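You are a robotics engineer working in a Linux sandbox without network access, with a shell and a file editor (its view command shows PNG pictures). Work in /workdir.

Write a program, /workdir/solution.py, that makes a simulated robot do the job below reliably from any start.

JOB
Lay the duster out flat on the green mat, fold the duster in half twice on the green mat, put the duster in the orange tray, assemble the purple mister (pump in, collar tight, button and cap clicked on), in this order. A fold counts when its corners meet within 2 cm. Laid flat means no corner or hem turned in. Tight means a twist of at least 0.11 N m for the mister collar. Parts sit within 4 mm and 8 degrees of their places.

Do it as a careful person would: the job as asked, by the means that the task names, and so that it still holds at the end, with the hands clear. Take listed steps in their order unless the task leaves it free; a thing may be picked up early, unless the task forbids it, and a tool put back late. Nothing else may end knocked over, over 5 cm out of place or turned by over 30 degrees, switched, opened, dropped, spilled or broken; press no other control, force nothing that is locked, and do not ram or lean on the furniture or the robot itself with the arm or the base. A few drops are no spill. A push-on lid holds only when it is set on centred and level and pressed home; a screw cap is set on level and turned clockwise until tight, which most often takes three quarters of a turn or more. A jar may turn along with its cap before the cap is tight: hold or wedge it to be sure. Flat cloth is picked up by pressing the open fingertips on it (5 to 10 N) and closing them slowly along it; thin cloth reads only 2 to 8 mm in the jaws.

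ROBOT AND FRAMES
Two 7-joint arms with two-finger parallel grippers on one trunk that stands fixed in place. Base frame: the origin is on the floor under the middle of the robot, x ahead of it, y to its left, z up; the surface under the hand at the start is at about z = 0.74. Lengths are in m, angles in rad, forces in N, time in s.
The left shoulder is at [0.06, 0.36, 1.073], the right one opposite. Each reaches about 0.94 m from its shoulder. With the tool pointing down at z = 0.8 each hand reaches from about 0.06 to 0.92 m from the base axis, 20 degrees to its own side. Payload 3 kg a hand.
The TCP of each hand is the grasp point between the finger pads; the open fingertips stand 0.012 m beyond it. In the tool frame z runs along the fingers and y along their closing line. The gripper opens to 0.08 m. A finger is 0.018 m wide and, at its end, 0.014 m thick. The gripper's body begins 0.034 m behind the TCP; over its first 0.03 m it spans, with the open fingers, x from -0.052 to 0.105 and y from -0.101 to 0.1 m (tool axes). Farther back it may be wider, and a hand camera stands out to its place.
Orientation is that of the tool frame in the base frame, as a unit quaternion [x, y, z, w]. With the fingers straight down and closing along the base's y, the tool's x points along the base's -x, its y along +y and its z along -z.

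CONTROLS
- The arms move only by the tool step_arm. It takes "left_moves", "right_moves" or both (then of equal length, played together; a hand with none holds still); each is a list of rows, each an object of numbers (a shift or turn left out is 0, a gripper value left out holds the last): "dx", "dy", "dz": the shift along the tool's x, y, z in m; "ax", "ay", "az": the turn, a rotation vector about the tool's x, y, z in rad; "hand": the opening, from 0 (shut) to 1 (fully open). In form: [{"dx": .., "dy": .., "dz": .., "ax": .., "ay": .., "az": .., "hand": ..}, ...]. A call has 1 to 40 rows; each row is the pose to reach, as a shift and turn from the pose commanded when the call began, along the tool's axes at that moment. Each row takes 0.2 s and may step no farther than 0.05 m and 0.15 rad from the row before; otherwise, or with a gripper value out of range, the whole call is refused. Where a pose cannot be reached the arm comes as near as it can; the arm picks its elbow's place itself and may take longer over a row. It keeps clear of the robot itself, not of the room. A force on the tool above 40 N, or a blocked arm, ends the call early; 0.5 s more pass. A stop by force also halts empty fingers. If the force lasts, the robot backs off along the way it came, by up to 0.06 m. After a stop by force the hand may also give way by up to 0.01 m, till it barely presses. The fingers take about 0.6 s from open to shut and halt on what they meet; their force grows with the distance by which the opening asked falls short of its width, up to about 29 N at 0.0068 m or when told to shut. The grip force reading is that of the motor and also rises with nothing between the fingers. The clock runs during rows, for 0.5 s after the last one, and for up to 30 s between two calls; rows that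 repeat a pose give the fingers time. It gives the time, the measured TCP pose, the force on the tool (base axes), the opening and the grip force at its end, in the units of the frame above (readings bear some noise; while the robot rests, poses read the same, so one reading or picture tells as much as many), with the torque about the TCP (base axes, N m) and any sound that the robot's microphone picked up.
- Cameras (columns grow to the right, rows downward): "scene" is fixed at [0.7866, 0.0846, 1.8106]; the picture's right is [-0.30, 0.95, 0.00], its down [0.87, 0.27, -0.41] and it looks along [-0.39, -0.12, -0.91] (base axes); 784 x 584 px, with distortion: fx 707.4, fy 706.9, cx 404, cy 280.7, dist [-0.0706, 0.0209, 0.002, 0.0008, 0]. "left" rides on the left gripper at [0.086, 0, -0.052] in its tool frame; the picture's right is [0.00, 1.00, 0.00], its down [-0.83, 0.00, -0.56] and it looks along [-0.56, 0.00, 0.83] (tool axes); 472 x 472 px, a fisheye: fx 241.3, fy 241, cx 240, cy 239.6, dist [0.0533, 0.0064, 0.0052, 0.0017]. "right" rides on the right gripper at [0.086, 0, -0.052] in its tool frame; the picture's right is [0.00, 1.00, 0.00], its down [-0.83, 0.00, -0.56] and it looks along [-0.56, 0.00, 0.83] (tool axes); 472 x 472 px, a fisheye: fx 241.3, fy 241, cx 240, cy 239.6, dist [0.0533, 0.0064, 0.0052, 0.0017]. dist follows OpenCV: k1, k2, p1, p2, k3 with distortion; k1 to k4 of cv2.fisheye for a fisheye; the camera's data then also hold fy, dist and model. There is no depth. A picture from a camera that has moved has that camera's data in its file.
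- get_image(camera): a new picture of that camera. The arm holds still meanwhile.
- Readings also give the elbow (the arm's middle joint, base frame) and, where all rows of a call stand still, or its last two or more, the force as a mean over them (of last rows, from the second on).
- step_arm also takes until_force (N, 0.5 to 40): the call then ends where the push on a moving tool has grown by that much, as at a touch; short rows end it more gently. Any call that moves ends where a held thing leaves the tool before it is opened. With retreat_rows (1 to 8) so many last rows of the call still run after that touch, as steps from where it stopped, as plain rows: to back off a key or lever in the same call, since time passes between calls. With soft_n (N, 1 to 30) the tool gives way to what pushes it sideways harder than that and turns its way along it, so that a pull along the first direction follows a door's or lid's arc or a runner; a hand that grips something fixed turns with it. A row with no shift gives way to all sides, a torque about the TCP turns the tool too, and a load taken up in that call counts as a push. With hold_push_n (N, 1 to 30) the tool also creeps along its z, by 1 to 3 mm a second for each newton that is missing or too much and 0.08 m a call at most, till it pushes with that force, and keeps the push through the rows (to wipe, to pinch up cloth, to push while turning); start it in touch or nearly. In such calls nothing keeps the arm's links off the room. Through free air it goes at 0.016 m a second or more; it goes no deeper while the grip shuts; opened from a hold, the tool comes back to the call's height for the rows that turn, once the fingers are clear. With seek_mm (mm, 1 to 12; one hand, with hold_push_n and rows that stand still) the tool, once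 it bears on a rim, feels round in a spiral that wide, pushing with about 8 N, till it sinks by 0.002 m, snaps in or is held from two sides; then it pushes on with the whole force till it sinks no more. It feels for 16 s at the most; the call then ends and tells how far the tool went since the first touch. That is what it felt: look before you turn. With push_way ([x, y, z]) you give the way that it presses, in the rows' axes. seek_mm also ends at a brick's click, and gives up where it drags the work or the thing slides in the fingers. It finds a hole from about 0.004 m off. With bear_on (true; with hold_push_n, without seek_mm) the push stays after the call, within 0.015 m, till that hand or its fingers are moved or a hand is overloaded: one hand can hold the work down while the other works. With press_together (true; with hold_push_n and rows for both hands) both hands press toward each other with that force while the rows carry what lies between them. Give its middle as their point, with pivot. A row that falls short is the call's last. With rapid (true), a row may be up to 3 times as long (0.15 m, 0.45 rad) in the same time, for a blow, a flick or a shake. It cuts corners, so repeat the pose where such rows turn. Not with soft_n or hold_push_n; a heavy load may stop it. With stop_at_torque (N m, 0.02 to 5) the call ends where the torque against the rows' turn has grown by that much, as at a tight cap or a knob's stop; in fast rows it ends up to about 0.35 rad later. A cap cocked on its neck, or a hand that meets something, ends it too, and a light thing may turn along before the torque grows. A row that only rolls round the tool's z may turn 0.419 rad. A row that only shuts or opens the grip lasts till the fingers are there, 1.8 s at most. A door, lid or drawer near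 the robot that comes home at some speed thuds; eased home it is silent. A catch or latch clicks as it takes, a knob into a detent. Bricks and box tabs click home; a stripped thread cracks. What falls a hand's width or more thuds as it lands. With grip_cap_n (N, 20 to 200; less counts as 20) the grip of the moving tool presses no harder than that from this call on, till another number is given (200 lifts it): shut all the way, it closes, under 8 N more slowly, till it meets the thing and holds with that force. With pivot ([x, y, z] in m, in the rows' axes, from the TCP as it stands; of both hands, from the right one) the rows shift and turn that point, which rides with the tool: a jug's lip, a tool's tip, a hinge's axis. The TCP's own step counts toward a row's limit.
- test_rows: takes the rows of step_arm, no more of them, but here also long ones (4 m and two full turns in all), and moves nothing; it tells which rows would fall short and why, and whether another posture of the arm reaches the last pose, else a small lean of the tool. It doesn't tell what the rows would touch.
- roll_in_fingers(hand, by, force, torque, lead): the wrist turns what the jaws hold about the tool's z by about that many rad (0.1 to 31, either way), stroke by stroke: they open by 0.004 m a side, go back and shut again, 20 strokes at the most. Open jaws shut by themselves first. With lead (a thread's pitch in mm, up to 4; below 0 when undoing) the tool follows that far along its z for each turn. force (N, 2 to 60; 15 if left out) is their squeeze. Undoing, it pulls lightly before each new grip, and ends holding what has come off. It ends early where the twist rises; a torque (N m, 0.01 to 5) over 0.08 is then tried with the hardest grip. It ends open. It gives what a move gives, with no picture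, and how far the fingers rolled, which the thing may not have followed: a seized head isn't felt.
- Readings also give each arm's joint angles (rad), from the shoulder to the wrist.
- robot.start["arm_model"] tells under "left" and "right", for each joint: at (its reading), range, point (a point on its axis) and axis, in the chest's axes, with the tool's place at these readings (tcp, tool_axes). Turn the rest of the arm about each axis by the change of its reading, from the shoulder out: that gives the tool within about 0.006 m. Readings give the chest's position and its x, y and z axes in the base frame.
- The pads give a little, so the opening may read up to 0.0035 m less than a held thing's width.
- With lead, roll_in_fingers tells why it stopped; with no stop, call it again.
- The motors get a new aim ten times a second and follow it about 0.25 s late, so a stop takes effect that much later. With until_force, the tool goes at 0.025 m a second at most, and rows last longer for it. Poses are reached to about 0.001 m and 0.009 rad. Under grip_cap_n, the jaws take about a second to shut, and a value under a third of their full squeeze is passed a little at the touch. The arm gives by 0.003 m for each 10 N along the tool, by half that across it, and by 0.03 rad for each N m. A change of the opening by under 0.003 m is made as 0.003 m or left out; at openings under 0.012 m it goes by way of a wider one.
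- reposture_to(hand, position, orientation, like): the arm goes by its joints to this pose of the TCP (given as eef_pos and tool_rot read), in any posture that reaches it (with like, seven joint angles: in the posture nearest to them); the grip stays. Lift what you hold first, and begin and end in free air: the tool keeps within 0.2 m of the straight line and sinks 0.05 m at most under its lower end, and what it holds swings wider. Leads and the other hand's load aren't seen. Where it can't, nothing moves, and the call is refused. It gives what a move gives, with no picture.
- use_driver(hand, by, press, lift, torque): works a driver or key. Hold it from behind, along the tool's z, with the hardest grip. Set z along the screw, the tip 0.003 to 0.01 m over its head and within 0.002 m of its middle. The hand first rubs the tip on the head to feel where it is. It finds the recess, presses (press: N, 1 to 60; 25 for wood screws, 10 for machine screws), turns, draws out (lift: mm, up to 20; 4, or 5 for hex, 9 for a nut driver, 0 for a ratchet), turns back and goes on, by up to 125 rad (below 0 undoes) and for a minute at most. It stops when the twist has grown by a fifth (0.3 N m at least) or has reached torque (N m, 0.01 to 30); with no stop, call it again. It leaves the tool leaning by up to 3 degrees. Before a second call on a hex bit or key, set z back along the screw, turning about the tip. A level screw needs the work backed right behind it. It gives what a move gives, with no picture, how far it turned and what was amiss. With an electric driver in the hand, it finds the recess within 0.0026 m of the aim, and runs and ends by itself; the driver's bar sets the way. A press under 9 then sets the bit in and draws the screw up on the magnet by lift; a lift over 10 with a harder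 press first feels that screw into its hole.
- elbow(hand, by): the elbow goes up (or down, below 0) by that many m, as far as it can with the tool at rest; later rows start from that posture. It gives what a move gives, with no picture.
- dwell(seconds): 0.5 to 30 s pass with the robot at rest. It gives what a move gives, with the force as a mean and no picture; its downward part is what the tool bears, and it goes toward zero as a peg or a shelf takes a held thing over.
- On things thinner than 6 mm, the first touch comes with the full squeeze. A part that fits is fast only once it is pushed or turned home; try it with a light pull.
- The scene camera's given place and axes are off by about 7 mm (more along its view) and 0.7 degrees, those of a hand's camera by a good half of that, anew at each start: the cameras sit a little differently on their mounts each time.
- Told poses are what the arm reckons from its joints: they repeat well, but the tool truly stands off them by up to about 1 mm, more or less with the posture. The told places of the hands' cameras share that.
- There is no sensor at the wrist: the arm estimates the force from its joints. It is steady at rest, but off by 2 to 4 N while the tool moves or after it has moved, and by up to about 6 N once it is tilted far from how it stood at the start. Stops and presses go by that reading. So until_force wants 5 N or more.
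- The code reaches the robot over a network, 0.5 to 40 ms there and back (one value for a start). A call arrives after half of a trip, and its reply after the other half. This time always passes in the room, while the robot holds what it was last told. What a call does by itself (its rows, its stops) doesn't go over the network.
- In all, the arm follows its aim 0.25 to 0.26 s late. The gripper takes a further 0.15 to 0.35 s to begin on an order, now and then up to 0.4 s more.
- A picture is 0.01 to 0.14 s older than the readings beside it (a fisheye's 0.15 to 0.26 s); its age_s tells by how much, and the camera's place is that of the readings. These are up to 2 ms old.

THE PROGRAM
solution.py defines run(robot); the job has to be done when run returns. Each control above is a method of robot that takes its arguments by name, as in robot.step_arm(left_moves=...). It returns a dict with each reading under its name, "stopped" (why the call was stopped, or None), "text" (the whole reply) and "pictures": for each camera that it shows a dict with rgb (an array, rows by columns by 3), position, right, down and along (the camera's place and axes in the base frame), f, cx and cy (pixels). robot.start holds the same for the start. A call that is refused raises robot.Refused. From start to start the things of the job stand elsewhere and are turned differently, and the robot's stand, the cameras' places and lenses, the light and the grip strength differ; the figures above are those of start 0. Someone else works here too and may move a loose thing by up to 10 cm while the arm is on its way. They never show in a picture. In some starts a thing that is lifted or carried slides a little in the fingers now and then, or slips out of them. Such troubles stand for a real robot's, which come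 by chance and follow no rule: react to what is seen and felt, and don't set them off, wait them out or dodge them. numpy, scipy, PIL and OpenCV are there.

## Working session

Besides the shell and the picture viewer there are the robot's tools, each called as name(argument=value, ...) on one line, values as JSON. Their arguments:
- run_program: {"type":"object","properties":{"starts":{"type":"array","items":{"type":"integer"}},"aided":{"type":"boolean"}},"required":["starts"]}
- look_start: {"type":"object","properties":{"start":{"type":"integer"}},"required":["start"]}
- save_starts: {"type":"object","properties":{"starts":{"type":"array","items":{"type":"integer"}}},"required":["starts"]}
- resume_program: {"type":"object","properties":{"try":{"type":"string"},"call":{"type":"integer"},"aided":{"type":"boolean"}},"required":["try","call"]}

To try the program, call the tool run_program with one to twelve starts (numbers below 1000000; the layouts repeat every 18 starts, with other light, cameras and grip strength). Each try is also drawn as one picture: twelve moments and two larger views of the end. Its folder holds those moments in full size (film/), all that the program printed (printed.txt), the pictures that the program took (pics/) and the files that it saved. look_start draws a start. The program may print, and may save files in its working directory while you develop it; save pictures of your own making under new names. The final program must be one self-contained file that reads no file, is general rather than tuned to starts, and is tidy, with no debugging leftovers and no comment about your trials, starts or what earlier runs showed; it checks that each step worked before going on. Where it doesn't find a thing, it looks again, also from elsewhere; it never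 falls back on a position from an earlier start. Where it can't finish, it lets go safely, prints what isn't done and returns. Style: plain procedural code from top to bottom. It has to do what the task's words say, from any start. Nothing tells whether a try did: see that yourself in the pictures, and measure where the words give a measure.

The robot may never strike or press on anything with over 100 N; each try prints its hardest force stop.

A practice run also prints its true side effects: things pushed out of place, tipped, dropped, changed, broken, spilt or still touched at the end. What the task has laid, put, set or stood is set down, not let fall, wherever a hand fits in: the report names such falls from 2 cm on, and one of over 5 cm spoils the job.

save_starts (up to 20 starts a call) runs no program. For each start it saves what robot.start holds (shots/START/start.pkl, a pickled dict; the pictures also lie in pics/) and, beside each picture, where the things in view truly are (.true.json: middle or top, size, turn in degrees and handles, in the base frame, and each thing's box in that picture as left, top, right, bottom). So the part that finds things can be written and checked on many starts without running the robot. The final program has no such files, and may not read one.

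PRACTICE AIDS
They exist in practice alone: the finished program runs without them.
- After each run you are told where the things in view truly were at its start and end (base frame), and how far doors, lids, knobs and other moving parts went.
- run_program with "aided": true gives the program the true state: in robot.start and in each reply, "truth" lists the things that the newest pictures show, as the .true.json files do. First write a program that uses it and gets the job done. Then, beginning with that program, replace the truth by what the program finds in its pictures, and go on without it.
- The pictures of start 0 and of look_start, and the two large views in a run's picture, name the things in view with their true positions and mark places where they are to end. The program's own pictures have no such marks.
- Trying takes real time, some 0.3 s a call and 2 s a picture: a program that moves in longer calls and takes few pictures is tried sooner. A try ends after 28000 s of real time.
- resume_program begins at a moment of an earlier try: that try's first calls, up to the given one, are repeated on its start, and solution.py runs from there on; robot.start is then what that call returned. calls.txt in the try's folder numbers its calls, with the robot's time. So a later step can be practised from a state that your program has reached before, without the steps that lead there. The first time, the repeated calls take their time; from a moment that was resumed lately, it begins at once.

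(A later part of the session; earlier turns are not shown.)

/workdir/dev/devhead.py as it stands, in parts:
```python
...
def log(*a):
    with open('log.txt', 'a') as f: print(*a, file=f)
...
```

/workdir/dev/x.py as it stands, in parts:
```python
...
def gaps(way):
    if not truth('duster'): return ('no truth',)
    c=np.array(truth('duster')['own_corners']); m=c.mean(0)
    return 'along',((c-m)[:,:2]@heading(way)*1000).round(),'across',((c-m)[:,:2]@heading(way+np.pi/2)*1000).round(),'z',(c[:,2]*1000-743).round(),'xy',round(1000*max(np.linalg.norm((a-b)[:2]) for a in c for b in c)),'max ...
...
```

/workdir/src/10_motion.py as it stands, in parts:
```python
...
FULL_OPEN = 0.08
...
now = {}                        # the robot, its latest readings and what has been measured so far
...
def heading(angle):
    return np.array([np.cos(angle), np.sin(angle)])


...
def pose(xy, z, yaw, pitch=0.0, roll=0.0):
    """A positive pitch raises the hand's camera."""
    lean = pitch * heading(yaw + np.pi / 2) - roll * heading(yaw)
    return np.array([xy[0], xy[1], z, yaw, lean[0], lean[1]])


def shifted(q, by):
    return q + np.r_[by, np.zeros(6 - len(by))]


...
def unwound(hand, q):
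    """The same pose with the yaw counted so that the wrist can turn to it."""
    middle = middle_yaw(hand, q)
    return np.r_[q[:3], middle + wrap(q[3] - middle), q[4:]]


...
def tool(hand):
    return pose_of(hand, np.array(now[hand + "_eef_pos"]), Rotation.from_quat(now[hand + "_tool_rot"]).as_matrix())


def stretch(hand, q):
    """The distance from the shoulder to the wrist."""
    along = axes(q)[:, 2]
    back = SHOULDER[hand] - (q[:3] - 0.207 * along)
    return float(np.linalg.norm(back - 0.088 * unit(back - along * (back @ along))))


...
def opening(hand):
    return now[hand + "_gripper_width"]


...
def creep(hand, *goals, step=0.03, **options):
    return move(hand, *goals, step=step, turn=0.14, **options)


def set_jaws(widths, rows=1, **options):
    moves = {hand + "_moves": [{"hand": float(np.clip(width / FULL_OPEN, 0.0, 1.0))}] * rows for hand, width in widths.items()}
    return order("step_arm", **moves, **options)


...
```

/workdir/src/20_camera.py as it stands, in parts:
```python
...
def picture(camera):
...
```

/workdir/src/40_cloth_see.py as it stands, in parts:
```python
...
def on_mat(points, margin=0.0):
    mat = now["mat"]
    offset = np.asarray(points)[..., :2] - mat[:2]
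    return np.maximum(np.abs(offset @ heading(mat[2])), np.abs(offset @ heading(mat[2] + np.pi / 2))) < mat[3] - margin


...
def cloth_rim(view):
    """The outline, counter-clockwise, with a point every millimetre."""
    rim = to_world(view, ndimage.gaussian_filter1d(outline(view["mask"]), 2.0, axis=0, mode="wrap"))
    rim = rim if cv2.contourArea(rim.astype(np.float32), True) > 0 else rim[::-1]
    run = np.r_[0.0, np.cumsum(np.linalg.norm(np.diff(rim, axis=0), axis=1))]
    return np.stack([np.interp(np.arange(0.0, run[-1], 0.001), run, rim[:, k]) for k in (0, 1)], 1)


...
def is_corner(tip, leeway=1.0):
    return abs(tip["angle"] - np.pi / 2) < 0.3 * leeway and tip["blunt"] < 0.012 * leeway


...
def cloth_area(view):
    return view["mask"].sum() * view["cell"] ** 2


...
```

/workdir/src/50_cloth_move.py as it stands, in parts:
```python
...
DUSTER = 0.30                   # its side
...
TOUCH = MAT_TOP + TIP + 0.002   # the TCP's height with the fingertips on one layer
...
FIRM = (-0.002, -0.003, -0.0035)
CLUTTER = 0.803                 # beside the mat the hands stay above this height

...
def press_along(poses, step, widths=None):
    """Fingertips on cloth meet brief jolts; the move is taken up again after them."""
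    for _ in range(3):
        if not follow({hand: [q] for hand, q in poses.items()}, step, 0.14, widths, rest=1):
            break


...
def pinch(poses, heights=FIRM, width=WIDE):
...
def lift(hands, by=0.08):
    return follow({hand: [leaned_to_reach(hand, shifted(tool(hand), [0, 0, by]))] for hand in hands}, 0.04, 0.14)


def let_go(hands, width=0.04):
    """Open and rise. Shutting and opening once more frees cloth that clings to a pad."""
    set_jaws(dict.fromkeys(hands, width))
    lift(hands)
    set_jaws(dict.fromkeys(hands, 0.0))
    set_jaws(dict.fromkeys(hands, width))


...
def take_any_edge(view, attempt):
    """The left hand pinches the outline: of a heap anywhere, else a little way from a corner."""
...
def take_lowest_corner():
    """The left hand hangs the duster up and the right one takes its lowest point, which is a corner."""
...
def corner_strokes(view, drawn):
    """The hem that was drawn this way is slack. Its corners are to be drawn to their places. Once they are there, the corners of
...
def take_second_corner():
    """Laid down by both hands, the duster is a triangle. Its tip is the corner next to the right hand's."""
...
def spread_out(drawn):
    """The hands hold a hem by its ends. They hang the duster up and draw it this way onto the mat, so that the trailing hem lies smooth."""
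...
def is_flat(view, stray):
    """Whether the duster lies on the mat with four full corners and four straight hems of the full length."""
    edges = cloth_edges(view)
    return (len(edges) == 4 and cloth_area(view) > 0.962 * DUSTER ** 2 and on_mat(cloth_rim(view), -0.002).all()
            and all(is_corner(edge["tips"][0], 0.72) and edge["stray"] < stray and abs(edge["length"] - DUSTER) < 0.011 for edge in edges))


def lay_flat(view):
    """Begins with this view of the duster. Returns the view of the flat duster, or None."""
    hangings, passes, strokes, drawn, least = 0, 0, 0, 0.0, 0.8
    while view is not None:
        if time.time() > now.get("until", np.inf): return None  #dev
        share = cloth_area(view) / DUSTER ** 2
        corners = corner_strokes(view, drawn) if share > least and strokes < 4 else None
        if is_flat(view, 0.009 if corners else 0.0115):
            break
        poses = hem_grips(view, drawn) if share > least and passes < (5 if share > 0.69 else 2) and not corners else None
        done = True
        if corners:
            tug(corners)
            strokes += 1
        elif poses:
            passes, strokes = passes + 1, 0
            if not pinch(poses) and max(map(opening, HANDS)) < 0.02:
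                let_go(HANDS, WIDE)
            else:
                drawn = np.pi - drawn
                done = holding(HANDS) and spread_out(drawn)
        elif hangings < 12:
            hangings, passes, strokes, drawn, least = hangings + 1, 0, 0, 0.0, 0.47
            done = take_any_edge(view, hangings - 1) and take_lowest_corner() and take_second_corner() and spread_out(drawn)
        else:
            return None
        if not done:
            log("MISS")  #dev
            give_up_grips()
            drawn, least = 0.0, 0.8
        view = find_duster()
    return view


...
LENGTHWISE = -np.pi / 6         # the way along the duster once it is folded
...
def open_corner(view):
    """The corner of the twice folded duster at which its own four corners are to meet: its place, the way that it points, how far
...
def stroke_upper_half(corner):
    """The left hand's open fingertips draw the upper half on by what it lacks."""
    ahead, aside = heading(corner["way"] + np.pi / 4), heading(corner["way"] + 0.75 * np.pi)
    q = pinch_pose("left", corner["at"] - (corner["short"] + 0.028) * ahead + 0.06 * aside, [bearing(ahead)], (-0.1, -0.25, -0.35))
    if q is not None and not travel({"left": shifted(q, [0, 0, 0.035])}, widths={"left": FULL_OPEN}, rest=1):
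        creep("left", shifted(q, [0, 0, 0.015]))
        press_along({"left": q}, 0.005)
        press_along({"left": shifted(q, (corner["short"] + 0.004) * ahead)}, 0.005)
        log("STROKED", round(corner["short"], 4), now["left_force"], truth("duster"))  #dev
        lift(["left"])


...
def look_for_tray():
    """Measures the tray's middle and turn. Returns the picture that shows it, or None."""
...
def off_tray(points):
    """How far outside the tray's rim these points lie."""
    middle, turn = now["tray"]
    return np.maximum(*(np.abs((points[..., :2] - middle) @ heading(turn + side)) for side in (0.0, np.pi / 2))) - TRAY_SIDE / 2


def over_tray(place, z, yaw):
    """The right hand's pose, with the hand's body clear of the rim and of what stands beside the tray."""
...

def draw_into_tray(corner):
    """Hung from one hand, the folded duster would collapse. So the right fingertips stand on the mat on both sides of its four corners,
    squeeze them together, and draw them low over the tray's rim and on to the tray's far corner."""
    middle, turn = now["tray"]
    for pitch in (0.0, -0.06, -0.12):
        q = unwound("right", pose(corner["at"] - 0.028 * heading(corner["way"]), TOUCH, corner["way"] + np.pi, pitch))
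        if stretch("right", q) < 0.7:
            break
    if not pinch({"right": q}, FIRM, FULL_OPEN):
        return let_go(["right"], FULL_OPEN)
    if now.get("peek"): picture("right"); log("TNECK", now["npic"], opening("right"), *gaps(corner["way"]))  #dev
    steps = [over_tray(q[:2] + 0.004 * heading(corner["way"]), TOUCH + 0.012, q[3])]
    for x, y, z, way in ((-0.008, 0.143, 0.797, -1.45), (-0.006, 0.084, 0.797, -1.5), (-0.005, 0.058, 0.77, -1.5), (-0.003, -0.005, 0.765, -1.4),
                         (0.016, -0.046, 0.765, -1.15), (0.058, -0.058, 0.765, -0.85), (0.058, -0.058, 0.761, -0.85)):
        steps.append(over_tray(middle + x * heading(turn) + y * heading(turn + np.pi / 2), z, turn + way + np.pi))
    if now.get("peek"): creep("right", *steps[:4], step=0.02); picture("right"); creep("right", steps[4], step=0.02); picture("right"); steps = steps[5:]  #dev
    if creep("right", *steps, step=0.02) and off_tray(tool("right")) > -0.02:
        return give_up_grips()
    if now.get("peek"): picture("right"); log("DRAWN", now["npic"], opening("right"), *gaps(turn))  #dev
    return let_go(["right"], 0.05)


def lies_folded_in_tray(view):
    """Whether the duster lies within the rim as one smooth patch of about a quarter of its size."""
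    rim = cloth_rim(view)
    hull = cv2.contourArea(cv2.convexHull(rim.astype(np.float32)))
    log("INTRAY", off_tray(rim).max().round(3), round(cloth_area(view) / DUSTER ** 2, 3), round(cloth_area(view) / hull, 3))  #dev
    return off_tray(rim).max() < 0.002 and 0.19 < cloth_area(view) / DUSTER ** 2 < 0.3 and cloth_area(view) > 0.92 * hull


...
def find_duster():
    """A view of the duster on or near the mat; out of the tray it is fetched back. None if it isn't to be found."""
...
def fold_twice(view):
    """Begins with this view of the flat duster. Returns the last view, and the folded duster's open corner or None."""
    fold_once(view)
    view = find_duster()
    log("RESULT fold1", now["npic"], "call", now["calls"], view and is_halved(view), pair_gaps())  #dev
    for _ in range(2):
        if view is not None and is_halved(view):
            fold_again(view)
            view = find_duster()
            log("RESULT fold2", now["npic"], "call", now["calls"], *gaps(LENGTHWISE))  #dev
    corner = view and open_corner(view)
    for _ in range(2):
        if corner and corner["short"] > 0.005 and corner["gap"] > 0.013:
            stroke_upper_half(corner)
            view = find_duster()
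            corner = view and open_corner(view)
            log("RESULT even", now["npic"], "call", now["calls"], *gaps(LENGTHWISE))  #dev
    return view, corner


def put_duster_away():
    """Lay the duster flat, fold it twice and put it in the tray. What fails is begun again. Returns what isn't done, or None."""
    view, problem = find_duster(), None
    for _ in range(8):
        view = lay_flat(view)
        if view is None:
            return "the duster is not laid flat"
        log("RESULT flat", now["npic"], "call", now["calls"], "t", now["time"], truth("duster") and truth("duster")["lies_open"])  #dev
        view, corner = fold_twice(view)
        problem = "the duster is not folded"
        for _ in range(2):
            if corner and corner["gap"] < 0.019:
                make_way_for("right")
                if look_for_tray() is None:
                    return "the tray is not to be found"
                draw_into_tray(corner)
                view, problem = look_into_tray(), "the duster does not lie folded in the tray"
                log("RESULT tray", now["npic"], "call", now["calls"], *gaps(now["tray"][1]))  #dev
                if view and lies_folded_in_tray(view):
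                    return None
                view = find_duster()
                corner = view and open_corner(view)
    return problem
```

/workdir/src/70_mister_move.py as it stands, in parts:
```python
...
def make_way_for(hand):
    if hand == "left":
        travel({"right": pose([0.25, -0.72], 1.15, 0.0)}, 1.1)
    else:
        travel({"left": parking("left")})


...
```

```bash
cd /workdir; python3 - <<'EOF'
p='src/50_cloth_move.py'; s=open(p).read()
def rep(a,b):
    global s
    assert s.count(a)==1,(s.count(a),a)
    s=s.replace(a,b)
rep('''    return (len(edges) == 4 and cloth_area(view) > 0.962 * DUSTER ** 2 and on_mat(cloth_rim(view), -0.002).all()
            and all(is_corner(edge["tips"][0], 0.72) and edge["stray"] < stray and abs(edge["length"] - DUSTER) < 0.011 for edge in edges))
''','''    return (len(edges) == 4 and cloth_area(view) > 0.968 * DUSTER ** 2 and on_mat(cloth_rim(view), -0.002).all()
            and all(abs(edge["tips"][0]["angle"] - np.pi / 2) < 0.22 and max(edge["stray"], edge["tips"][0]["blunt"]) < stray
                    and abs(edge["length"] - DUSTER) < 0.011 for edge in edges))
''')
rep('''    hangings, passes, strokes, drawn, least = 0, 0, 0, 0.0, 0.8
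    while view is not None:
        if time.time() > now.get("until", np.inf): return None  #dev
        share = cloth_area(view) / DUSTER ** 2
        corners = corner_strokes(view, drawn) if share > least and strokes < 4 else None
        if is_flat(view, 0.009 if corners else 0.0115):
            break
''','''    passes, strokes, drawn, least, share = 0, 0, 0.0, 0.8, 0.0
    while view is not None:
        if time.time() > now.get("until", np.inf): return None  #dev
        before, share = share, cloth_area(view) / DUSTER ** 2
        helps = strokes == 0 or share > min(0.92, before + 0.02)
        corners = corner_strokes(view, drawn) if share > least and strokes < 4 and helps else None
        if is_flat(view, 0.009 if corners else 0.0128):
            break
        if now["time"] > DUSTER_TIME:
            return None
''')
rep('''        elif hangings < 12:
            hangings, passes, strokes, drawn, least = hangings + 1, 0, 0, 0.0, 0.47
            done = take_any_edge(view, hangings - 1) and take_lowest_corner() and take_second_corner() and spread_out(drawn)
        else:
            return None
''','''        else:
            now["hangings"], passes, strokes, drawn, least = now.get("hangings", -1) + 1, 0, 0, 0.0, 0.47
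            done = take_any_edge(view, now["hangings"]) and take_lowest_corner() and take_second_corner() and spread_out(drawn)
''')
rep('''CLUTTER = 0.803 ''','''DUSTER_TIME = 2700              # after this time no new attempt is begun
CLUTTER = 0.803 ''')
rep('''        press_along({"left": q}, 0.005)
        press_along({"left": shifted(q, (corner["short"] + 0.004) * ahead)}, 0.005)
''','''        press_along({"left": shifted(q, [0, 0, 0.002])}, 0.005)
        press_along({"left": shifted(q, np.r_[corner["short"] * ahead, 0.002])}, 0.005)
''')
rep('''def draw_into_tray(corner):
    """Hung from one hand, the folded duster would collapse. So the right fingertips stand on the mat on both sides of its four corners,
    squeeze them together, and draw them low over the tray's rim and on to the tray's far corner."""
    middle, turn = now["tray"]
    for pitch in (0.0, -0.06, -0.12):
        q = unwound("right", pose(corner["at"] - 0.028 * heading(corner["way"]), TOUCH, corner["way"] + np.pi, pitch))
        if stretch("right", q) < 0.7:
            break
    if not pinch({"right": q}, FIRM, FULL_OPEN):
        return let_go(["right"], FULL_OPEN)
    if now.get("peek"): picture("right"); log("TNECK", now["npic"], opening("right"), *gaps(corner["way"]))  #dev
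    steps = [over_tray(q[:2] + 0.004 * heading(corner["way"]), TOUCH + 0.012, q[3])]
''','''def squeeze_corners(corner):
    """The right fingertips stand on the mat on both sides of the folded duster's four corners and squeeze them together."""
    for pitch in (0.0, -0.06, -0.12):
        q = unwound("right", pose(corner["at"] - 0.03 * heading(corner["way"]), TOUCH, corner["way"] + np.pi, pitch))
        if stretch("right", q) < 0.7:
            break
    return pinch({"right": q}, FIRM, FULL_OPEN)


def draw_into_tray(corner):
    """Hung from one hand, the folded duster would collapse. So it is drawn by its four corners low over the tray's rim and on to
    the tray's far corner. There the fingertips press them down again."""
    middle, turn = now["tray"]
    if not squeeze_corners(corner):
        return let_go(["right"], FULL_OPEN)
    if now.get("peek"): picture("right"); log("TNECK", now["npic"], opening("right"), *gaps(corner["way"]))  #dev
    q = tool("right")
    steps = [over_tray(q[:2] + 0.004 * heading(corner["way"]), TOUCH + 0.012, q[3])]
''')
rep('''(0.058, -0.058, 0.765, -0.85), (0.058, -0.058, 0.761, -0.85)):''','''(0.06, -0.063, 0.765, -0.85), (0.06, -0.063, 0.761, -0.85)):''')
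rep('''    return let_go(["right"], 0.05)
''','''    let_go(["right"], 0.03)
    if now.get("peek"): picture("right"); log("LETGO", now["npic"], *gaps(turn))  #dev
    if now.get("nopress"): return  #dev
    set_jaws({"right": 0.0})
    creep("right", shifted(steps[-1], np.r_[0.008 * heading(turn - 0.85), 0.03]))
    creep("right", shifted(steps[-1], np.r_[0.008 * heading(turn - 0.85), -0.002]), step=0.005, until_force=12)
    log("PRESSED", tool("right")[2], now["right_force"])  #dev
    lift(["right"])
''')
rep('''off_tray(rim).max() < 0.002 and''','''off_tray(rim).max() < 0.005 and''')
rep('''    for _ in range(2):
        if corner and corner["short"] > 0.005 and corner["gap"] > 0.013:
            stroke_upper_half(corner)
            view = find_duster()
            corner = view and open_corner(view)
            log("RESULT even", now["npic"], "call", now["calls"], *gaps(LENGTHWISE))  #dev
''','''    if corner and corner["short"] > 0.008 and corner["gap"] > 0.016:
        stroke_upper_half(corner)
        view = find_duster()
        corner = view and open_corner(view)
        log("RESULT even", now["npic"], "call", now["calls"], *gaps(LENGTHWISE))  #dev
''')
rep('''    view, problem = find_duster(), None
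    for _ in range(8):
        view = lay_flat(view)
''','''    view, problem = find_duster(), "the duster is not laid flat"
    while now["time"] < DUSTER_TIME:
        view = lay_flat(view)
''')
rep('''            if corner and corner["gap"] < 0.019:
                make_way_for("right")
                if look_for_tray() is None:
                    return "the tray is not to be found"
''','''            if corner and corner["gap"] < (0.028 if now["time"] < 0.7 * DUSTER_TIME else 0.036):
                make_way_for("right")
                if look_for_tray() is None:
                    return "the tray is not to be found"
                if corner["gap"] > 0.016:
                    squeeze_corners(corner)
                    let_go(["right"], FULL_OPEN)
                    if now.get("peek"): picture("right"); log("RESULT neat", now["npic"], round(corner["gap"], 4), *gaps(LENGTHWISE))  #dev
''')
open(p,'w').write(s)
EOF
cat src/70_mister_move.py
```

```text
# ---------------------------------------------------------------- assembling the mister

# Each part's width, the stretch of its axis by which it is held, and how low along it the fingers may reach.
HOLD = {"pump": (0.013, -0.005, 0.007, -0.004), "collar": (0.032, -0.0085, 0.008, -0.012),
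        "button": (0.016, -0.0075, 0.0075, -0.0115), "cap": (0.029, -0.016, 0.016, -0.016)}
RIM = {"pump": 0.03, "collar": 0.038, "button": 0.0125, "cap": 0.0335}         # so far over its seat a part is still free
TOLERANCE = {"pump": 0.002, "collar": 0.0008, "button": 0.0006, "cap": 0.0012}  # so far aside it still goes on
SEQUENCE = ("pump", "collar", "button", "cap")
PLAY = 0.012                    # how much wider than a part the jaws open
OVER_ALL = 0.935                # nothing on the board reaches this height


def into_hand(q, part):
    return np.r_[(part[:3] - q[:3]) @ axes(q), part[3:] @ axes(q)]


def out_of_hand(q, held):
    return np.r_[q[:3] + axes(q) @ held[:3], axes(q) @ held[3:]]


def upright_pitch(held):
    """The hand's pitch at which what it holds stands upright."""
    return float(np.arctan2(held[3], -held[5]))


def under(ground, name, points):
    cells = np.clip(np.round((points[..., :2] - ground["origin"]) / ground["cell"]).astype(int), 0, len(ground["floor"]) - 1)
    return ground[name][cells[..., 0], cells[..., 1]]


def come_to_rest(shots, ground, kind, part):
    """Refit a part that stands or lies flat, with its posture and height taken as known."""
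    ways = [np.sign(part[5]) * UP, unit(part[3:] * [1, 1, 0])]
    way = max(ways, key=lambda way: way @ part[3:])
    points = part_points(kind, np.r_[part[:3], way])
    drop = (points[:, 2] - under(ground, "floor", np.array([part[:3]]))).min()
    if kind.startswith("pump") or way @ part[3:] < np.cos(0.22) or abs(drop) > 0.0045:
        return part
    part = fit_part(shots, kind, np.r_[part[:3] - drop * UP, way], (0.004, 0.004, 0.0003, 0.01 if abs(way[2]) else 0.05), (2, 1.5))[0]
    return np.r_[part[:3], way if abs(way[2]) else unit(part[3:] * [1, 1, 0])]


def footprint(ground, kind, part):
    mask = np.zeros(ground["floor"].shape, np.uint8)
    for solid in SHAPE[kind]:
        cv2.fillConvexPoly(mask, cv2.convexHull(np.round(to_cells(ground, solid_points(solid, part))).astype(np.int32)), 1)
    return mask > 0


def room_around(ground, parts, wanted):
    """For each cell of the space over the table, the distance to the nearest thing other than the wanted part."""
    top, known = ground["other"].copy(), ground["known"].copy()
    for kind, part in parts.items():
        own = footprint(ground, kind, part)
        top[grown(own, 3) | (grown(own, 7) & (top < 0.786))] = 0.0
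        if kind != wanted:
            known[own] = np.maximum(known[own], part_points(kind, part)[:, 2].max())
    for blob in patches(top > 0.0, 40):
        if (top[blob] > 0.79).sum() < 300:
            top[grown(blob, 3)] = top.max()
    levels = TABLE + ground["cell"] * np.arange(92)
    room = np.stack([cv2.distanceTransform((np.maximum(top, known) < level).astype(np.uint8), cv2.DIST_L2, 5) for level in levels], -1)
    level_with = room.copy()
    for cells in range(1, 8):
        room[..., cells:] = np.minimum(room[..., cells:], np.hypot(level_with[..., :-cells], cells))
    return (np.minimum(room, 8) - 0.5) * ground["cell"]


def clearance(ground, room, places, body, fingers):
    """How far the hand keeps from the things around with its TCP at these places; below zero where it would touch the floor."""
    found = np.ones(len(places))
    for points, margin in ((fingers[::5], 0.002), (body[::9], 0.006), (fingers, 0.002), (body[body[:, 2] < 0.13], 0.006)):
        points = places[found > 0, None] + points
        cells = np.round((points - np.r_[ground["origin"], TABLE]) / ground["cell"]).astype(int)
        distance = room[tuple(np.moveaxis(np.clip(cells, 0, np.array(room.shape) - 1), -1, 0))]
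        found[found > 0] = np.minimum(found[found > 0], np.where(points[..., 2] < under(ground, "floor", points) + margin, -1.0, distance).min(-1))
    return found


def lying_pitch(held):
    """The pitch, of those possible near the table, that brings the held part nearest to lying on its side."""
    return min(np.arange(-0.42, 0.81, 0.02), key=lambda pitch: abs(np.cos(upright_pitch(held) - pitch)))


def can_lay_down(held):
    return abs(held[4]) < 0.05 and abs(np.cos(upright_pitch(held) - lying_pitch(held))) < 0.45


def pad_contact(kind, offsets, axis, beyond=0.0):
    """How much of the part's axis lies between the pads, with its middle at these places in the hand."""
    stations = np.linspace(*HOLD[kind][1:3], 25)
    line = offsets[..., None, :] + stations[:, None] * axis
    return ((np.abs(line[..., 0]) < 0.0088) & (line[..., 2] > -0.006) & (line[..., 2] < TIP + beyond)).mean(-1) * np.ptp(stations)


def ready_to_set(kind, offsets, axis, slack=0.0):
    """Whether the part can go on the bottle as it is held: well in the pads, the right way up, and with the fingers off its seat."""
    reach = min(0.0, TIP * axis[2]) - 0.0095 * abs(axis[0]) - offsets @ axis
    fit = (reach > HOLD[kind][3] - slack) & (pad_contact(kind, offsets, axis, slack - 0.001) > 0.006 - slack)
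    return fit & (np.abs(offsets[..., 1]) < 0.002) & (abs(axis[1]) < 0.05) & (axis[2] < -0.6 + 40 * slack)


def held_width(kind, held):
    return np.ptp(part_points(kind, held)[:, 1]) if abs(held[4]) > 0.05 else HOLD[kind][0]


def jaws_for(kind, held):
    return held_width(kind, held) + PLAY + 2 * abs(held[1])


def grasp_axes(kind, part):
    """The tool's axes for the ways to take a part: by its sides or, where it lies, also askew or by its ends."""
    up = part[3:]
    side = unit(np.cross(up, UP)) if abs(up[2]) < 0.9999 else np.array([0.0, 1.0, 0.0])
    closings = [turned(up * turn) @ side for turn in np.arange(0.0, 2 * np.pi, np.pi / 24)]
    closings += [turned(UP * np.pi / 12 * i) @ side for i in range(24) if i % 12 and kind != "pump" and abs(up[2]) < 0.5]
    for closing in closings:
        for tilt in np.arange(-0.8, 0.81, 0.1) if abs(closing[2]) < 0.47 else ():
            along = turned(closing * tilt) @ unit(closing * closing[2] - UP)
            yield np.c_[np.cross(closing, along), closing, along]


def posture_by_bottle(hand, q):
    """Joint angles for the pose; None where the wrist, which stands out along the sixth joint's axis, would touch the bottle."""
    joints = posture(hand, q)
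    if joints is None:
        return None
    points, spins = arm_frames(hand, joints)[:2]
    gaps = points[5] + np.outer([0.0, 0.05, 0.1], spins[5]) - seat("cap")[:3]
    return joints if np.linalg.norm(np.maximum(gaps, [-1.0, -1.0, 0.0]), axis=1).min() > 0.065 else None


def plan_grasp(ground, room, kind, part):
    """The hand and the pose to take a part best: clear of all else, well in the pads and, if that can be, ready to be set on the bottle.
    In a tight spot the hand may stand off to one side, so that one finger sweeps the part to the other."""
    plain = np.array([[x, 0.0, z] for x in np.arange(-0.01, 0.011, 0.002) for z in np.arange(-0.003, 0.02, 0.0015)])
    ways, best = [], (-9.0, None, None)
    for matrix in grasp_axes(kind, part):
        axis = part[3:] @ matrix
        held = np.r_[0.0, 0.0, 0.0, axis]
        merits = ramp(pad_contact(kind, plain, axis), 0.0, 0.012) - 40 * np.linalg.norm(np.cross(plain - [0.0, 0.0, 0.004], axis), axis=1)
        merits -= 0.3 * np.arccos(-matrix[2, 2]) + abs(np.sin(2 * np.arcsin(np.clip(axis[1], -1, 1)))) - (part[5] < -0.5 and can_lay_down(held))
        merits[pad_contact(kind, plain, axis, 0.0) < 0.004] -= 1.0
        merits[pad_contact(kind, plain, axis, 0.0035) < 0.005] = -99.0
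        ready = ready_to_set(kind, plain, axis) * (2.2 - 0.6 * abs(upright_pitch(held)))
        for hand in HANDS:
            q = pose_of(hand, part[:3], matrix)
            for aside in np.linspace(-0.5, 0.5, 5) * (FULL_OPEN - jaws_for(kind, held)) if can_reach(hand, q) else ():
                cost = 0.05 * abs(q[3] - middle_yaw(hand, q)) + (hand == "left") + (0.5 + 20 * abs(aside) if aside else -ready)
                ways.append((merits - cost, hand, q, matrix, np.r_[0.0, aside, 0.0, axis]))
    for merits, hand, q, matrix, held in sorted(ways, key=lambda way: -way[0].max()):
        tried = merits + 4.0 > best[0]
        if tried.any():
            places = part[:3] - (plain[tried] + held[:3]) @ matrix.T
            widths = np.linspace(jaws_for(kind, held * [0, 0, 0, 1, 1, 1]), jaws_for(kind, held), 3 if held[1] else 1)
            fingers = np.concatenate([finger_points(np.zeros(6), width) for width in widths]) @ DOWN
            clear = clearance(ground, room, places, BODY @ matrix.T, fingers @ matrix.T)
            fitness = merits[tried] + np.interp(clear, [0.0, 0.0009, 0.005, 0.012], [-99.0, 0.6, 3.0, 4.0])
            q = np.r_[places[np.argmax(fitness)], q[3:]]
            if fitness.max() > best[0] and all(posture_by_bottle(hand, np.r_[q[:2], z, q[3:]]) is not None for z in (q[2], 0.95)):
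                best = (fitness.max(), hand, q)
                note = ("PLAN", kind, hand, q.round(3), "fit", round(best[0], 2), "clear", round(float(clear[np.argmax(fitness)]), 4), "held", into_hand(q, part).round(4), "ready", ready_to_set(kind, into_hand(q, part)[:3], held[3:]))  #dev
    log(*(note if best[1] else ("PLAN", kind, None)))  #dev
    return best[1:]


def settle(hand, q):
    """Correct the hand's pose till it reads as asked."""
    for _ in range(3):
        gap = tool(hand) - q
        if np.linalg.norm(gap[:3]) > 0.0005 or np.linalg.norm(gap[4:]) > 0.008:
            creep(hand, q, rest=1)


def make_way_for(hand):
    if hand == "left":
        travel({"right": pose([0.25, -0.72], 1.15, 0.0)}, 1.1)
    else:
        travel({"left": parking("left")})


def safe_height(kind, q, held):
    """The TCP's height at which the hand and what it holds are over everything."""
    points = np.concatenate([body_points(q), finger_points(q, 0.04), part_points(kind, out_of_hand(q, held))])
    return q[2] + OVER_ALL - points[:, 2].min()


def grips(hand, kind, held):
    return HOLD[kind][0] - 0.004 - 0.007 * abs(held[4]) < opening(hand) < held_width(kind, held) + 0.003


def has_something(hand):
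    return opening(hand) > 0.0015


def release(hand, kind, held):
    set_jaws({hand: max(opening(hand), held_width(kind, held) + PLAY)})
    creep(hand, shifted(tool(hand), [0, 0, 0.05]), leaned_to_reach(hand, shifted(tool(hand), [0, 0, 0.14])), step=0.04)


def hidden(ground, shot, part):
    """Whether something known stands between the camera and the part."""
    line = part[:3] + np.linspace(0.05, 1.0, 60)[:, None] * (viewpoint(shot)[0] - part[:3])
    return (under(ground, "known", line) > line[:, 2]).any()


def pick_up(shots, ground, parts, kind):
    """Take the part, with a last look from close by. Returns the hand and where the part is in it, or None for both."""
    part = parts[kind]
    name = "pump head" if kind == "pump" and part[2] > 0.8 else kind
    room = room_around(ground, parts, kind)
    for _ in range(3):
        hand, q = plan_grasp(ground, room, kind, part)
        if hand is None:
            return None, None
        held = into_hand(q, part)
        make_way_for(hand)
        set_jaws({hand: jaws_for(kind, held)})
        if travel({hand: shifted(q, [0, 0, 0.045])}, safe_height(kind, q, np.r_[0, 0, 0, 0, 0, 1]) + 0.04, step=0.045, rest=2):
            return None, None
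        shots = shots + [picture(hand)]
        seen, share = fit_part(shots[-1:], name, part, (0.003, 0.003, 0.0004, 0.03), (7, 4, 2), (2, 1.5))
        log("CLOSE", kind, "p%d" % now["npic"], ((seen - part)[:3] * 1000).round(1), round(share, 2), error_of(kind, seen), error_of(kind, part), hidden(ground, shots[-1], part))  #dev
        if hidden(ground, shots[-1], part):
            break
        if share < 0.35 or np.linalg.norm((seen - part)[:2]) > 0.006:
            return None, None
        part = right_way_round(shots, kind, np.r_[(seen[:2] + part[:2]) / 2, part[2:]])
        if part[3:] @ seen[3:] > 0:
            break
    q[:3] = part[:3] - axes(q) @ held[:3]
    if not creep(hand, shifted(q, [0, 0, 0.03]), shifted(q, [0, 0, 0.003]), until_force=8):
        settle(hand, q)
        held[[0, 2]] = into_hand(tool(hand), part)[[0, 2]]
        set_jaws({hand: 0.0}, grip_cap_n=20)
        if grips(hand, kind, held):
            check_held(hand, kind, held, "GRIPPED")  #dev
            return hand, held
    release(hand, kind, held)
    return None, None


def carry(hand, kind, held, goal):
    """Over everything to the goal. Tells whether the part is still in the hand there."""
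    here = tool(hand)
    turning = np.linalg.norm((goal - here)[4:]) > 0.3
    height = max(safe_height(kind, here, held), safe_height(kind, goal, held)) + (0.08 if turning else 0.04)
    stop = creep(hand, raised(hand, here, height), step=0.04) or travel({hand: goal}, height, step=0.04, turn=0.14, rest=1)
    return not stop and has_something(hand)


def holding_pose(hand, held, place, pitch, yaws):
    """The pose that holds the part's middle at this place, with the yaw that the arm takes most easily."""
    poses = []
    for yaw in yaws:
        q = pose([0.0, 0.0], 0.0, yaw, pitch)
        q = unwound(hand, shifted(q, place - axes(q) @ held[:3]))
        joints = [posture_by_bottle(hand, shifted(q, [0, 0, up])) for up in (0.0, 0.12)] if can_reach(hand, q) else [None]
        if all(one is not None for one in joints):
            low, high = np.array(now["arm_model"][hand]["range"]).T
            poses.append((min(np.minimum(joints[0] - low, high - joints[0]).min(), 0.6) - 0.05 * abs(q[3] - tool(hand)[3]), q))
    return max(poses, key=lambda one: one[0])[1] if poses else None


def open_place():
    if "stage" in now: return now["stage"]  #dev
    return at_mat(np.clip(0.55 - now["mat"][0], -0.1, 0.1), -0.07)


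def put_on_mat(hand, kind, held):
    """Set the part down in the open: upright if the hand can do that, else on its side and with its closed end to the left."""
    held = held * [1, 0, 1, 1, 1, 1]
    pitch = np.clip(upright_pitch(held), -0.42, 0.8)
    if kind == "pump" or abs(upright_pitch(held) - pitch) > 0.15:
        pitch = lying_pitch(held) if can_lay_down(held) else np.clip(np.arcsin(axes(tool(hand))[2, 0]), -0.42, 0.8)
    pitch = 0.0 if abs(held[4]) > 0.9 else pitch
    way = np.pi / 2 - bearing(axes(pose([0, 0], 0, 0, pitch)) @ held[3:])
    for turns in ([0.0], [-0.6, 0.6], [-1.2, 1.2], [-2.0, 2.0, np.pi]):
        q = holding_pose(hand, held, np.r_[open_place(), 0.76], pitch, way + np.array(turns))
        if q is not None:
            carry(hand, kind, held, shifted(q, [0, 0, 0.05]))
            break
    q = tool(hand)
    creep(hand, shifted(q, [0, 0, MAT_TOP - 0.001 - part_points(kind, out_of_hand(q, held))[:, 2].min()]), until_force=5)
    release(hand, kind, held)


def push(hand, force, rows=6):
    """Press straight down where the hand is. Tells whether something snapped."""
    order("step_arm", **{hand + "_moves": [{}] * rows}, hold_push_n=force, push_way=(-UP @ axes(tool(hand))).tolist())
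    return "snap" in now["text"]


def look_at_held(hand, kind, held):
    """A picture, and where it shows the upright part to be."""
    shot, felt = picture(hand), out_of_hand(tool(hand), held)
    part, share = fit_part([shot], kind, felt, (0.0012, 0.0012, 0.005, 0.08 if kind == "pump" else 0.02), (10, 6, 3), (2, 1.5))
    log("HELD", kind, "p%d" % now["npic"], ((into_hand(tool(hand), part) - held) * [1000, 1000, 1000, 57, 57, 57]).round(1), round(share, 2), "err felt", in_tool(hand, kind, felt), "seen", in_tool(hand, kind, part), opening(hand))  #dev
    keep_note(kind=kind, hand=hand, held=held, bottle=now["bottle"])  #dev
    return shot, part


def feel_home(hand, kind, q):
    """Lower the part. Where it stops short of its seat, lift it a little and try the likeliest spot that is left."""
    line = np.arange(-0.007, 0.007, 0.0001)
    spots = np.stack(np.meshgrid(line, line, indexing="ij"), -1)
    spread = 0.002 + 0.0015 * np.linalg.norm(q[4:])
    chance = (1 + (spots @ heading(q[3]) / spread) ** 2 + (spots @ heading(q[3] + np.pi / 2) / 0.0008) ** 2) ** -2.5
    height = RIM[kind]
    for _ in range(32 if kind == "button" else 12):
        best = np.argmax(ndimage.gaussian_filter(chance, TOLERANCE[kind] / 0.0002))
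        aim = shifted(q, spots.reshape(-1, 2)[best])
        settle(hand, shifted(aim, [0, 0, height]))
        creep(hand, shifted(aim, [0, 0, -0.005]), step=0.003, until_force=5)
        snapped = "snap" in now["text"]
        log("PECK", kind, ((aim - q)[:2] * 1000).round(1), ((tool(hand) - q)[:3] * 1000).round(1), snapped)  #dev
        if not snapped and kind != "pump" and tool(hand)[2] < q[2] + {"collar": 0.014, "button": 0.005, "cap": 0.0055}[kind]:
            snapped = push(hand, 8 if kind == "collar" else 15)
            log("PUSHED", kind, ((tool(hand) - q)[:3] * 1000).round(1), now[hand + "_force"], snapped)  #dev
        if snapped or (kind in ("pump", "collar") and tool(hand)[2] < q[2] + 0.004):
            return True
        if not has_something(hand) or (kind == "cap" and tool(hand)[2] > q[2] + 0.025):
            break
        chance *= 1 - 0.85 * np.exp(-(np.linalg.norm(spots - (tool(hand) - q)[:2], axis=-1) / TOLERANCE[kind]) ** 4)
        height = min(RIM[kind], tool(hand)[2] - q[2] + 0.003)
        creep(hand, np.r_[tool(hand)[:2], q[2] + height, q[3:]])
    return False


def set_on(hand, kind, held):
    """Bring the part over the bottle, aim by the hand's camera, and lower it to its seat.
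    Returns whether it got there, and how it is held."""
    above = 0.135 if kind == "pump" else RIM[kind] + 0.04
    yaws = np.arange(0.0, 2 * np.pi, np.pi / 8)
    for _ in range(3):
        q = holding_pose(hand, held, seat(kind)[:3], upright_pitch(held), yaws)
        if q is None or not carry(hand, kind, held, shifted(q, [0, 0, above])):
            return False, held
        first, part = look_at_held(hand, kind, held)
        seen = into_hand(tool(hand), part)
        if np.linalg.norm((seen - held)[[0, 2]]) < 0.004 and abs(upright_pitch(seen) - upright_pitch(held)) < 0.035:
            break
        held, yaws = np.r_[seen[0], 0.0, seen[2], unit(seen[3:] * [1, 0, 1])], [q[3]]
    creep(hand, shifted(q, [0, 0, RIM[kind]]), rest=1, until_force=6)
    if not has_something(hand) or tool(hand)[2] > q[2] + RIM[kind] + 0.012:
        return False, held
    second, part = look_at_held(hand, kind, held)
    name, z = ("bottle", BOTTLE_TOP) if kind in ("pump", "collar") else ("collar on", COLLAR_TIGHT)
    target, share = fit_part([first, second], name, np.r_[now["bottle"][:2], z, UP], (0.0015, 0.0015, 0.0006, 0.003), (8, 4, 2), (2, 1.5))
    log("AIM", kind, q.round(3), ((target - now["bottle"])[:2] * 1000).round(1), round(share, 2), error_of(name, target), "survey", error_of("bottle", now["bottle"]))  #dev
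    if share < 0.2:
        return False, held
    slid = part[2] - out_of_hand(tool(hand), held)[2]
    return feel_home(hand, kind, np.r_[(tool(hand)[:3] + target[:3] - part[:3])[:2], q[2] - slid * (abs(slid) > 0.003), q[3:]]), held


def press_home(kind):
    """Shut fingertips press the button or the cap down. Tells whether it snapped on."""
    top = seat(kind)[2] + SHAPE[kind][0][-1][1] + TIP
    q = holding_pose("right", np.zeros(6), np.r_[now["bottle"][:2], top], 0.0, [0.0, 0.8, 1.6])
    if travel({"right": shifted(q, [0, 0, 0.02])}, 1.0, {"right": 0.0}, rest=3):
        return False
    creep("right", shifted(q, [0, 0, -0.002]), step=0.003, until_force=6)
    snapped = "snap" in now["text"] or push("right", 18)
    lift(["right"])
    return snapped


def tighten():
    """Screw the collar down, an eighth of a turn at a time. The hand presses the bottle into its socket, which then holds it against
    more than the twist that is asked for. Fingers that slip take a new grip. Tells whether the twist has risen."""
    q = unwound("right", pose(now["bottle"][:2], 0.883, 0.0))
    q[3] = middle_yaw("right", q) + 2.3
    twists, tight = [], False
    for stroke in range(12):
        q[2], force = max(0.8775, 0.883 - 0.00037 * len(twists)), 8 if len(twists) < 12 else 23
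        if move("right", q, rest=1) if stroke else travel({"right": q}, 0.98, {"right": 0.05}, step=0.04, rest=1):
            break
        settle("right", q)
        set_jaws({"right": 0.0}, grip_cap_n=200)
        width = opening("right")
        for _ in range(6):
            order("step_arm", right_moves=[{"az": 0.26 * (i + 1)} for i in range(3)], hold_push_n=force, bear_on=True)
            twists.append(now["right_torque"][2])
            if abs(opening("right") - width) > 0.0004 or tool("right")[2] < q[2] - 0.005:
                break
        log("STROKE", stroke, np.round(twists[-6:], 2), len(twists), round(np.mean(twists[-5:]) - np.mean(twists[:12]), 3), tool("right")[:3].round(4), width, opening("right"), truth("mister bottle") and truth("mister bottle")["yaw"])  #dev
        order("step_arm", right_moves=[{"dz": -0.0003 * force}, {"dz": -0.0003 * force, "hand": 0.05 / FULL_OPEN}])
        tight = len(twists) > 19 and np.mean(twists[-5:]) - np.mean(twists[:12]) > 0.13
        if tight or len(twists) > 36:
            break
    lift(["right"], 0.11)
    return tight


def board_middle():
    return now["bottle"][:2] + [-0.04, -0.075]


def find_parts(shots, centre, kinds):
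    """Where these parts are, as far as they are to be seen."""
    parts = {}
    for kind in kinds:
        for name in ("pump head", "pump") if kind == "pump" else (kind,):
            part = None if kind in parts else find_part(shots, name, centre)
            if part is not None and np.linalg.norm((part - now["bottle"])[:2]) > 0.03:
                parts[kind] = part
    return parts


def try_part(shots, centre, parts, kind):
    """One try at putting the part on. Returns where to look next, and whether the part was felt to go home."""
    ground = map_surroundings(shots, centre)
    parts = {name: come_to_rest(shots, ground, name, part) for name, part in parts.items()}
    parts.update({name: seat(name) for name in SEAT if SEQUENCE.index(name) < SEQUENCE.index(kind)})
    hand, held = pick_up(shots, ground, parts, kind)
    if hand is None:
        return centre, False
    home, held = set_on(hand, kind, held) if ready_to_set(kind, held[:3], held[3:], 0.002) else (False, held)
    if home:
        release(hand, kind, held)
        return board_middle(), True
    if has_something(hand):
        put_on_mat(hand, kind, held)
        return open_place(), False
    lost = tool(hand)[:2]
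    release(hand, kind, held)
    return lost, False


def look_round(centre):
    """A survey. Near the bottle, it also tells anew where that stands."""
    make_way_for("right")
    shots = survey(centre)
    bottle = find_part(shots, "bottle", centre) if np.linalg.norm(centre - now["bottle"][:2]) < 0.15 else None
    if bottle is not None:
        now["bottle"] = np.r_[bottle[:2], BOTTLE_TOP, UP]
    return shots


def put_on(kind, shots):
    """Find the part and put it on the bottle, beginning with these pictures of the board. Returns pictures that show it there, or None."""
    centre, home, elsewhere = board_middle(), False, []
    for _ in range(12):
        seated = np.linalg.norm(centre - board_middle()) < 0.02 and on_bottle(shots, kind) is not None
        if seated and (home or kind in ("pump", "collar")):
            return shots
        parts = {} if seated else find_parts(shots, centre, SEQUENCE[SEQUENCE.index(kind):])
        if kind == "pump" and kind in parts and "holder" not in now:
            now["holder"] = (parts[kind][:3] - 0.036 * parts[kind][3:] - now["bottle"][:3])[:2]
        if seated:
            home = press_home(kind)
        elif kind not in parts and home:
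            return shots
        elif kind not in parts:
            elsewhere = elsewhere or [board_middle(), open_place(), board_middle() + [0.2, 0.0], board_middle() + [0.05, -0.2], at_mat(0.0, 0.12)]
            centre = elsewhere.pop(0)
        elif np.linalg.norm(parts[kind][:2] - centre) > 0.16:
            centre = parts[kind][:2]
        else:
            (centre, home), elsewhere = try_part(shots, centre, parts, kind), []
        shots = look_round(centre)
    return None


def assemble_mister():
    """Returns what isn't done, or None."""
    shots = look_round(board_middle())
    for kind in SEQUENCE:
        shots = put_on(kind, shots)
        if shots is None:
            return "the mister's " + kind + " is not on"
        for tries_left in (1, 0) if kind == "collar" else ():
            twisted, shots = tighten(), look_round(board_middle())
            collar = on_bottle(shots, kind)
            if twisted and collar is not None and collar[2] < COLLAR_TIGHT + 0.004:
                break
            if not tries_left:
                return "the mister's collar is not tight"
    return None
```

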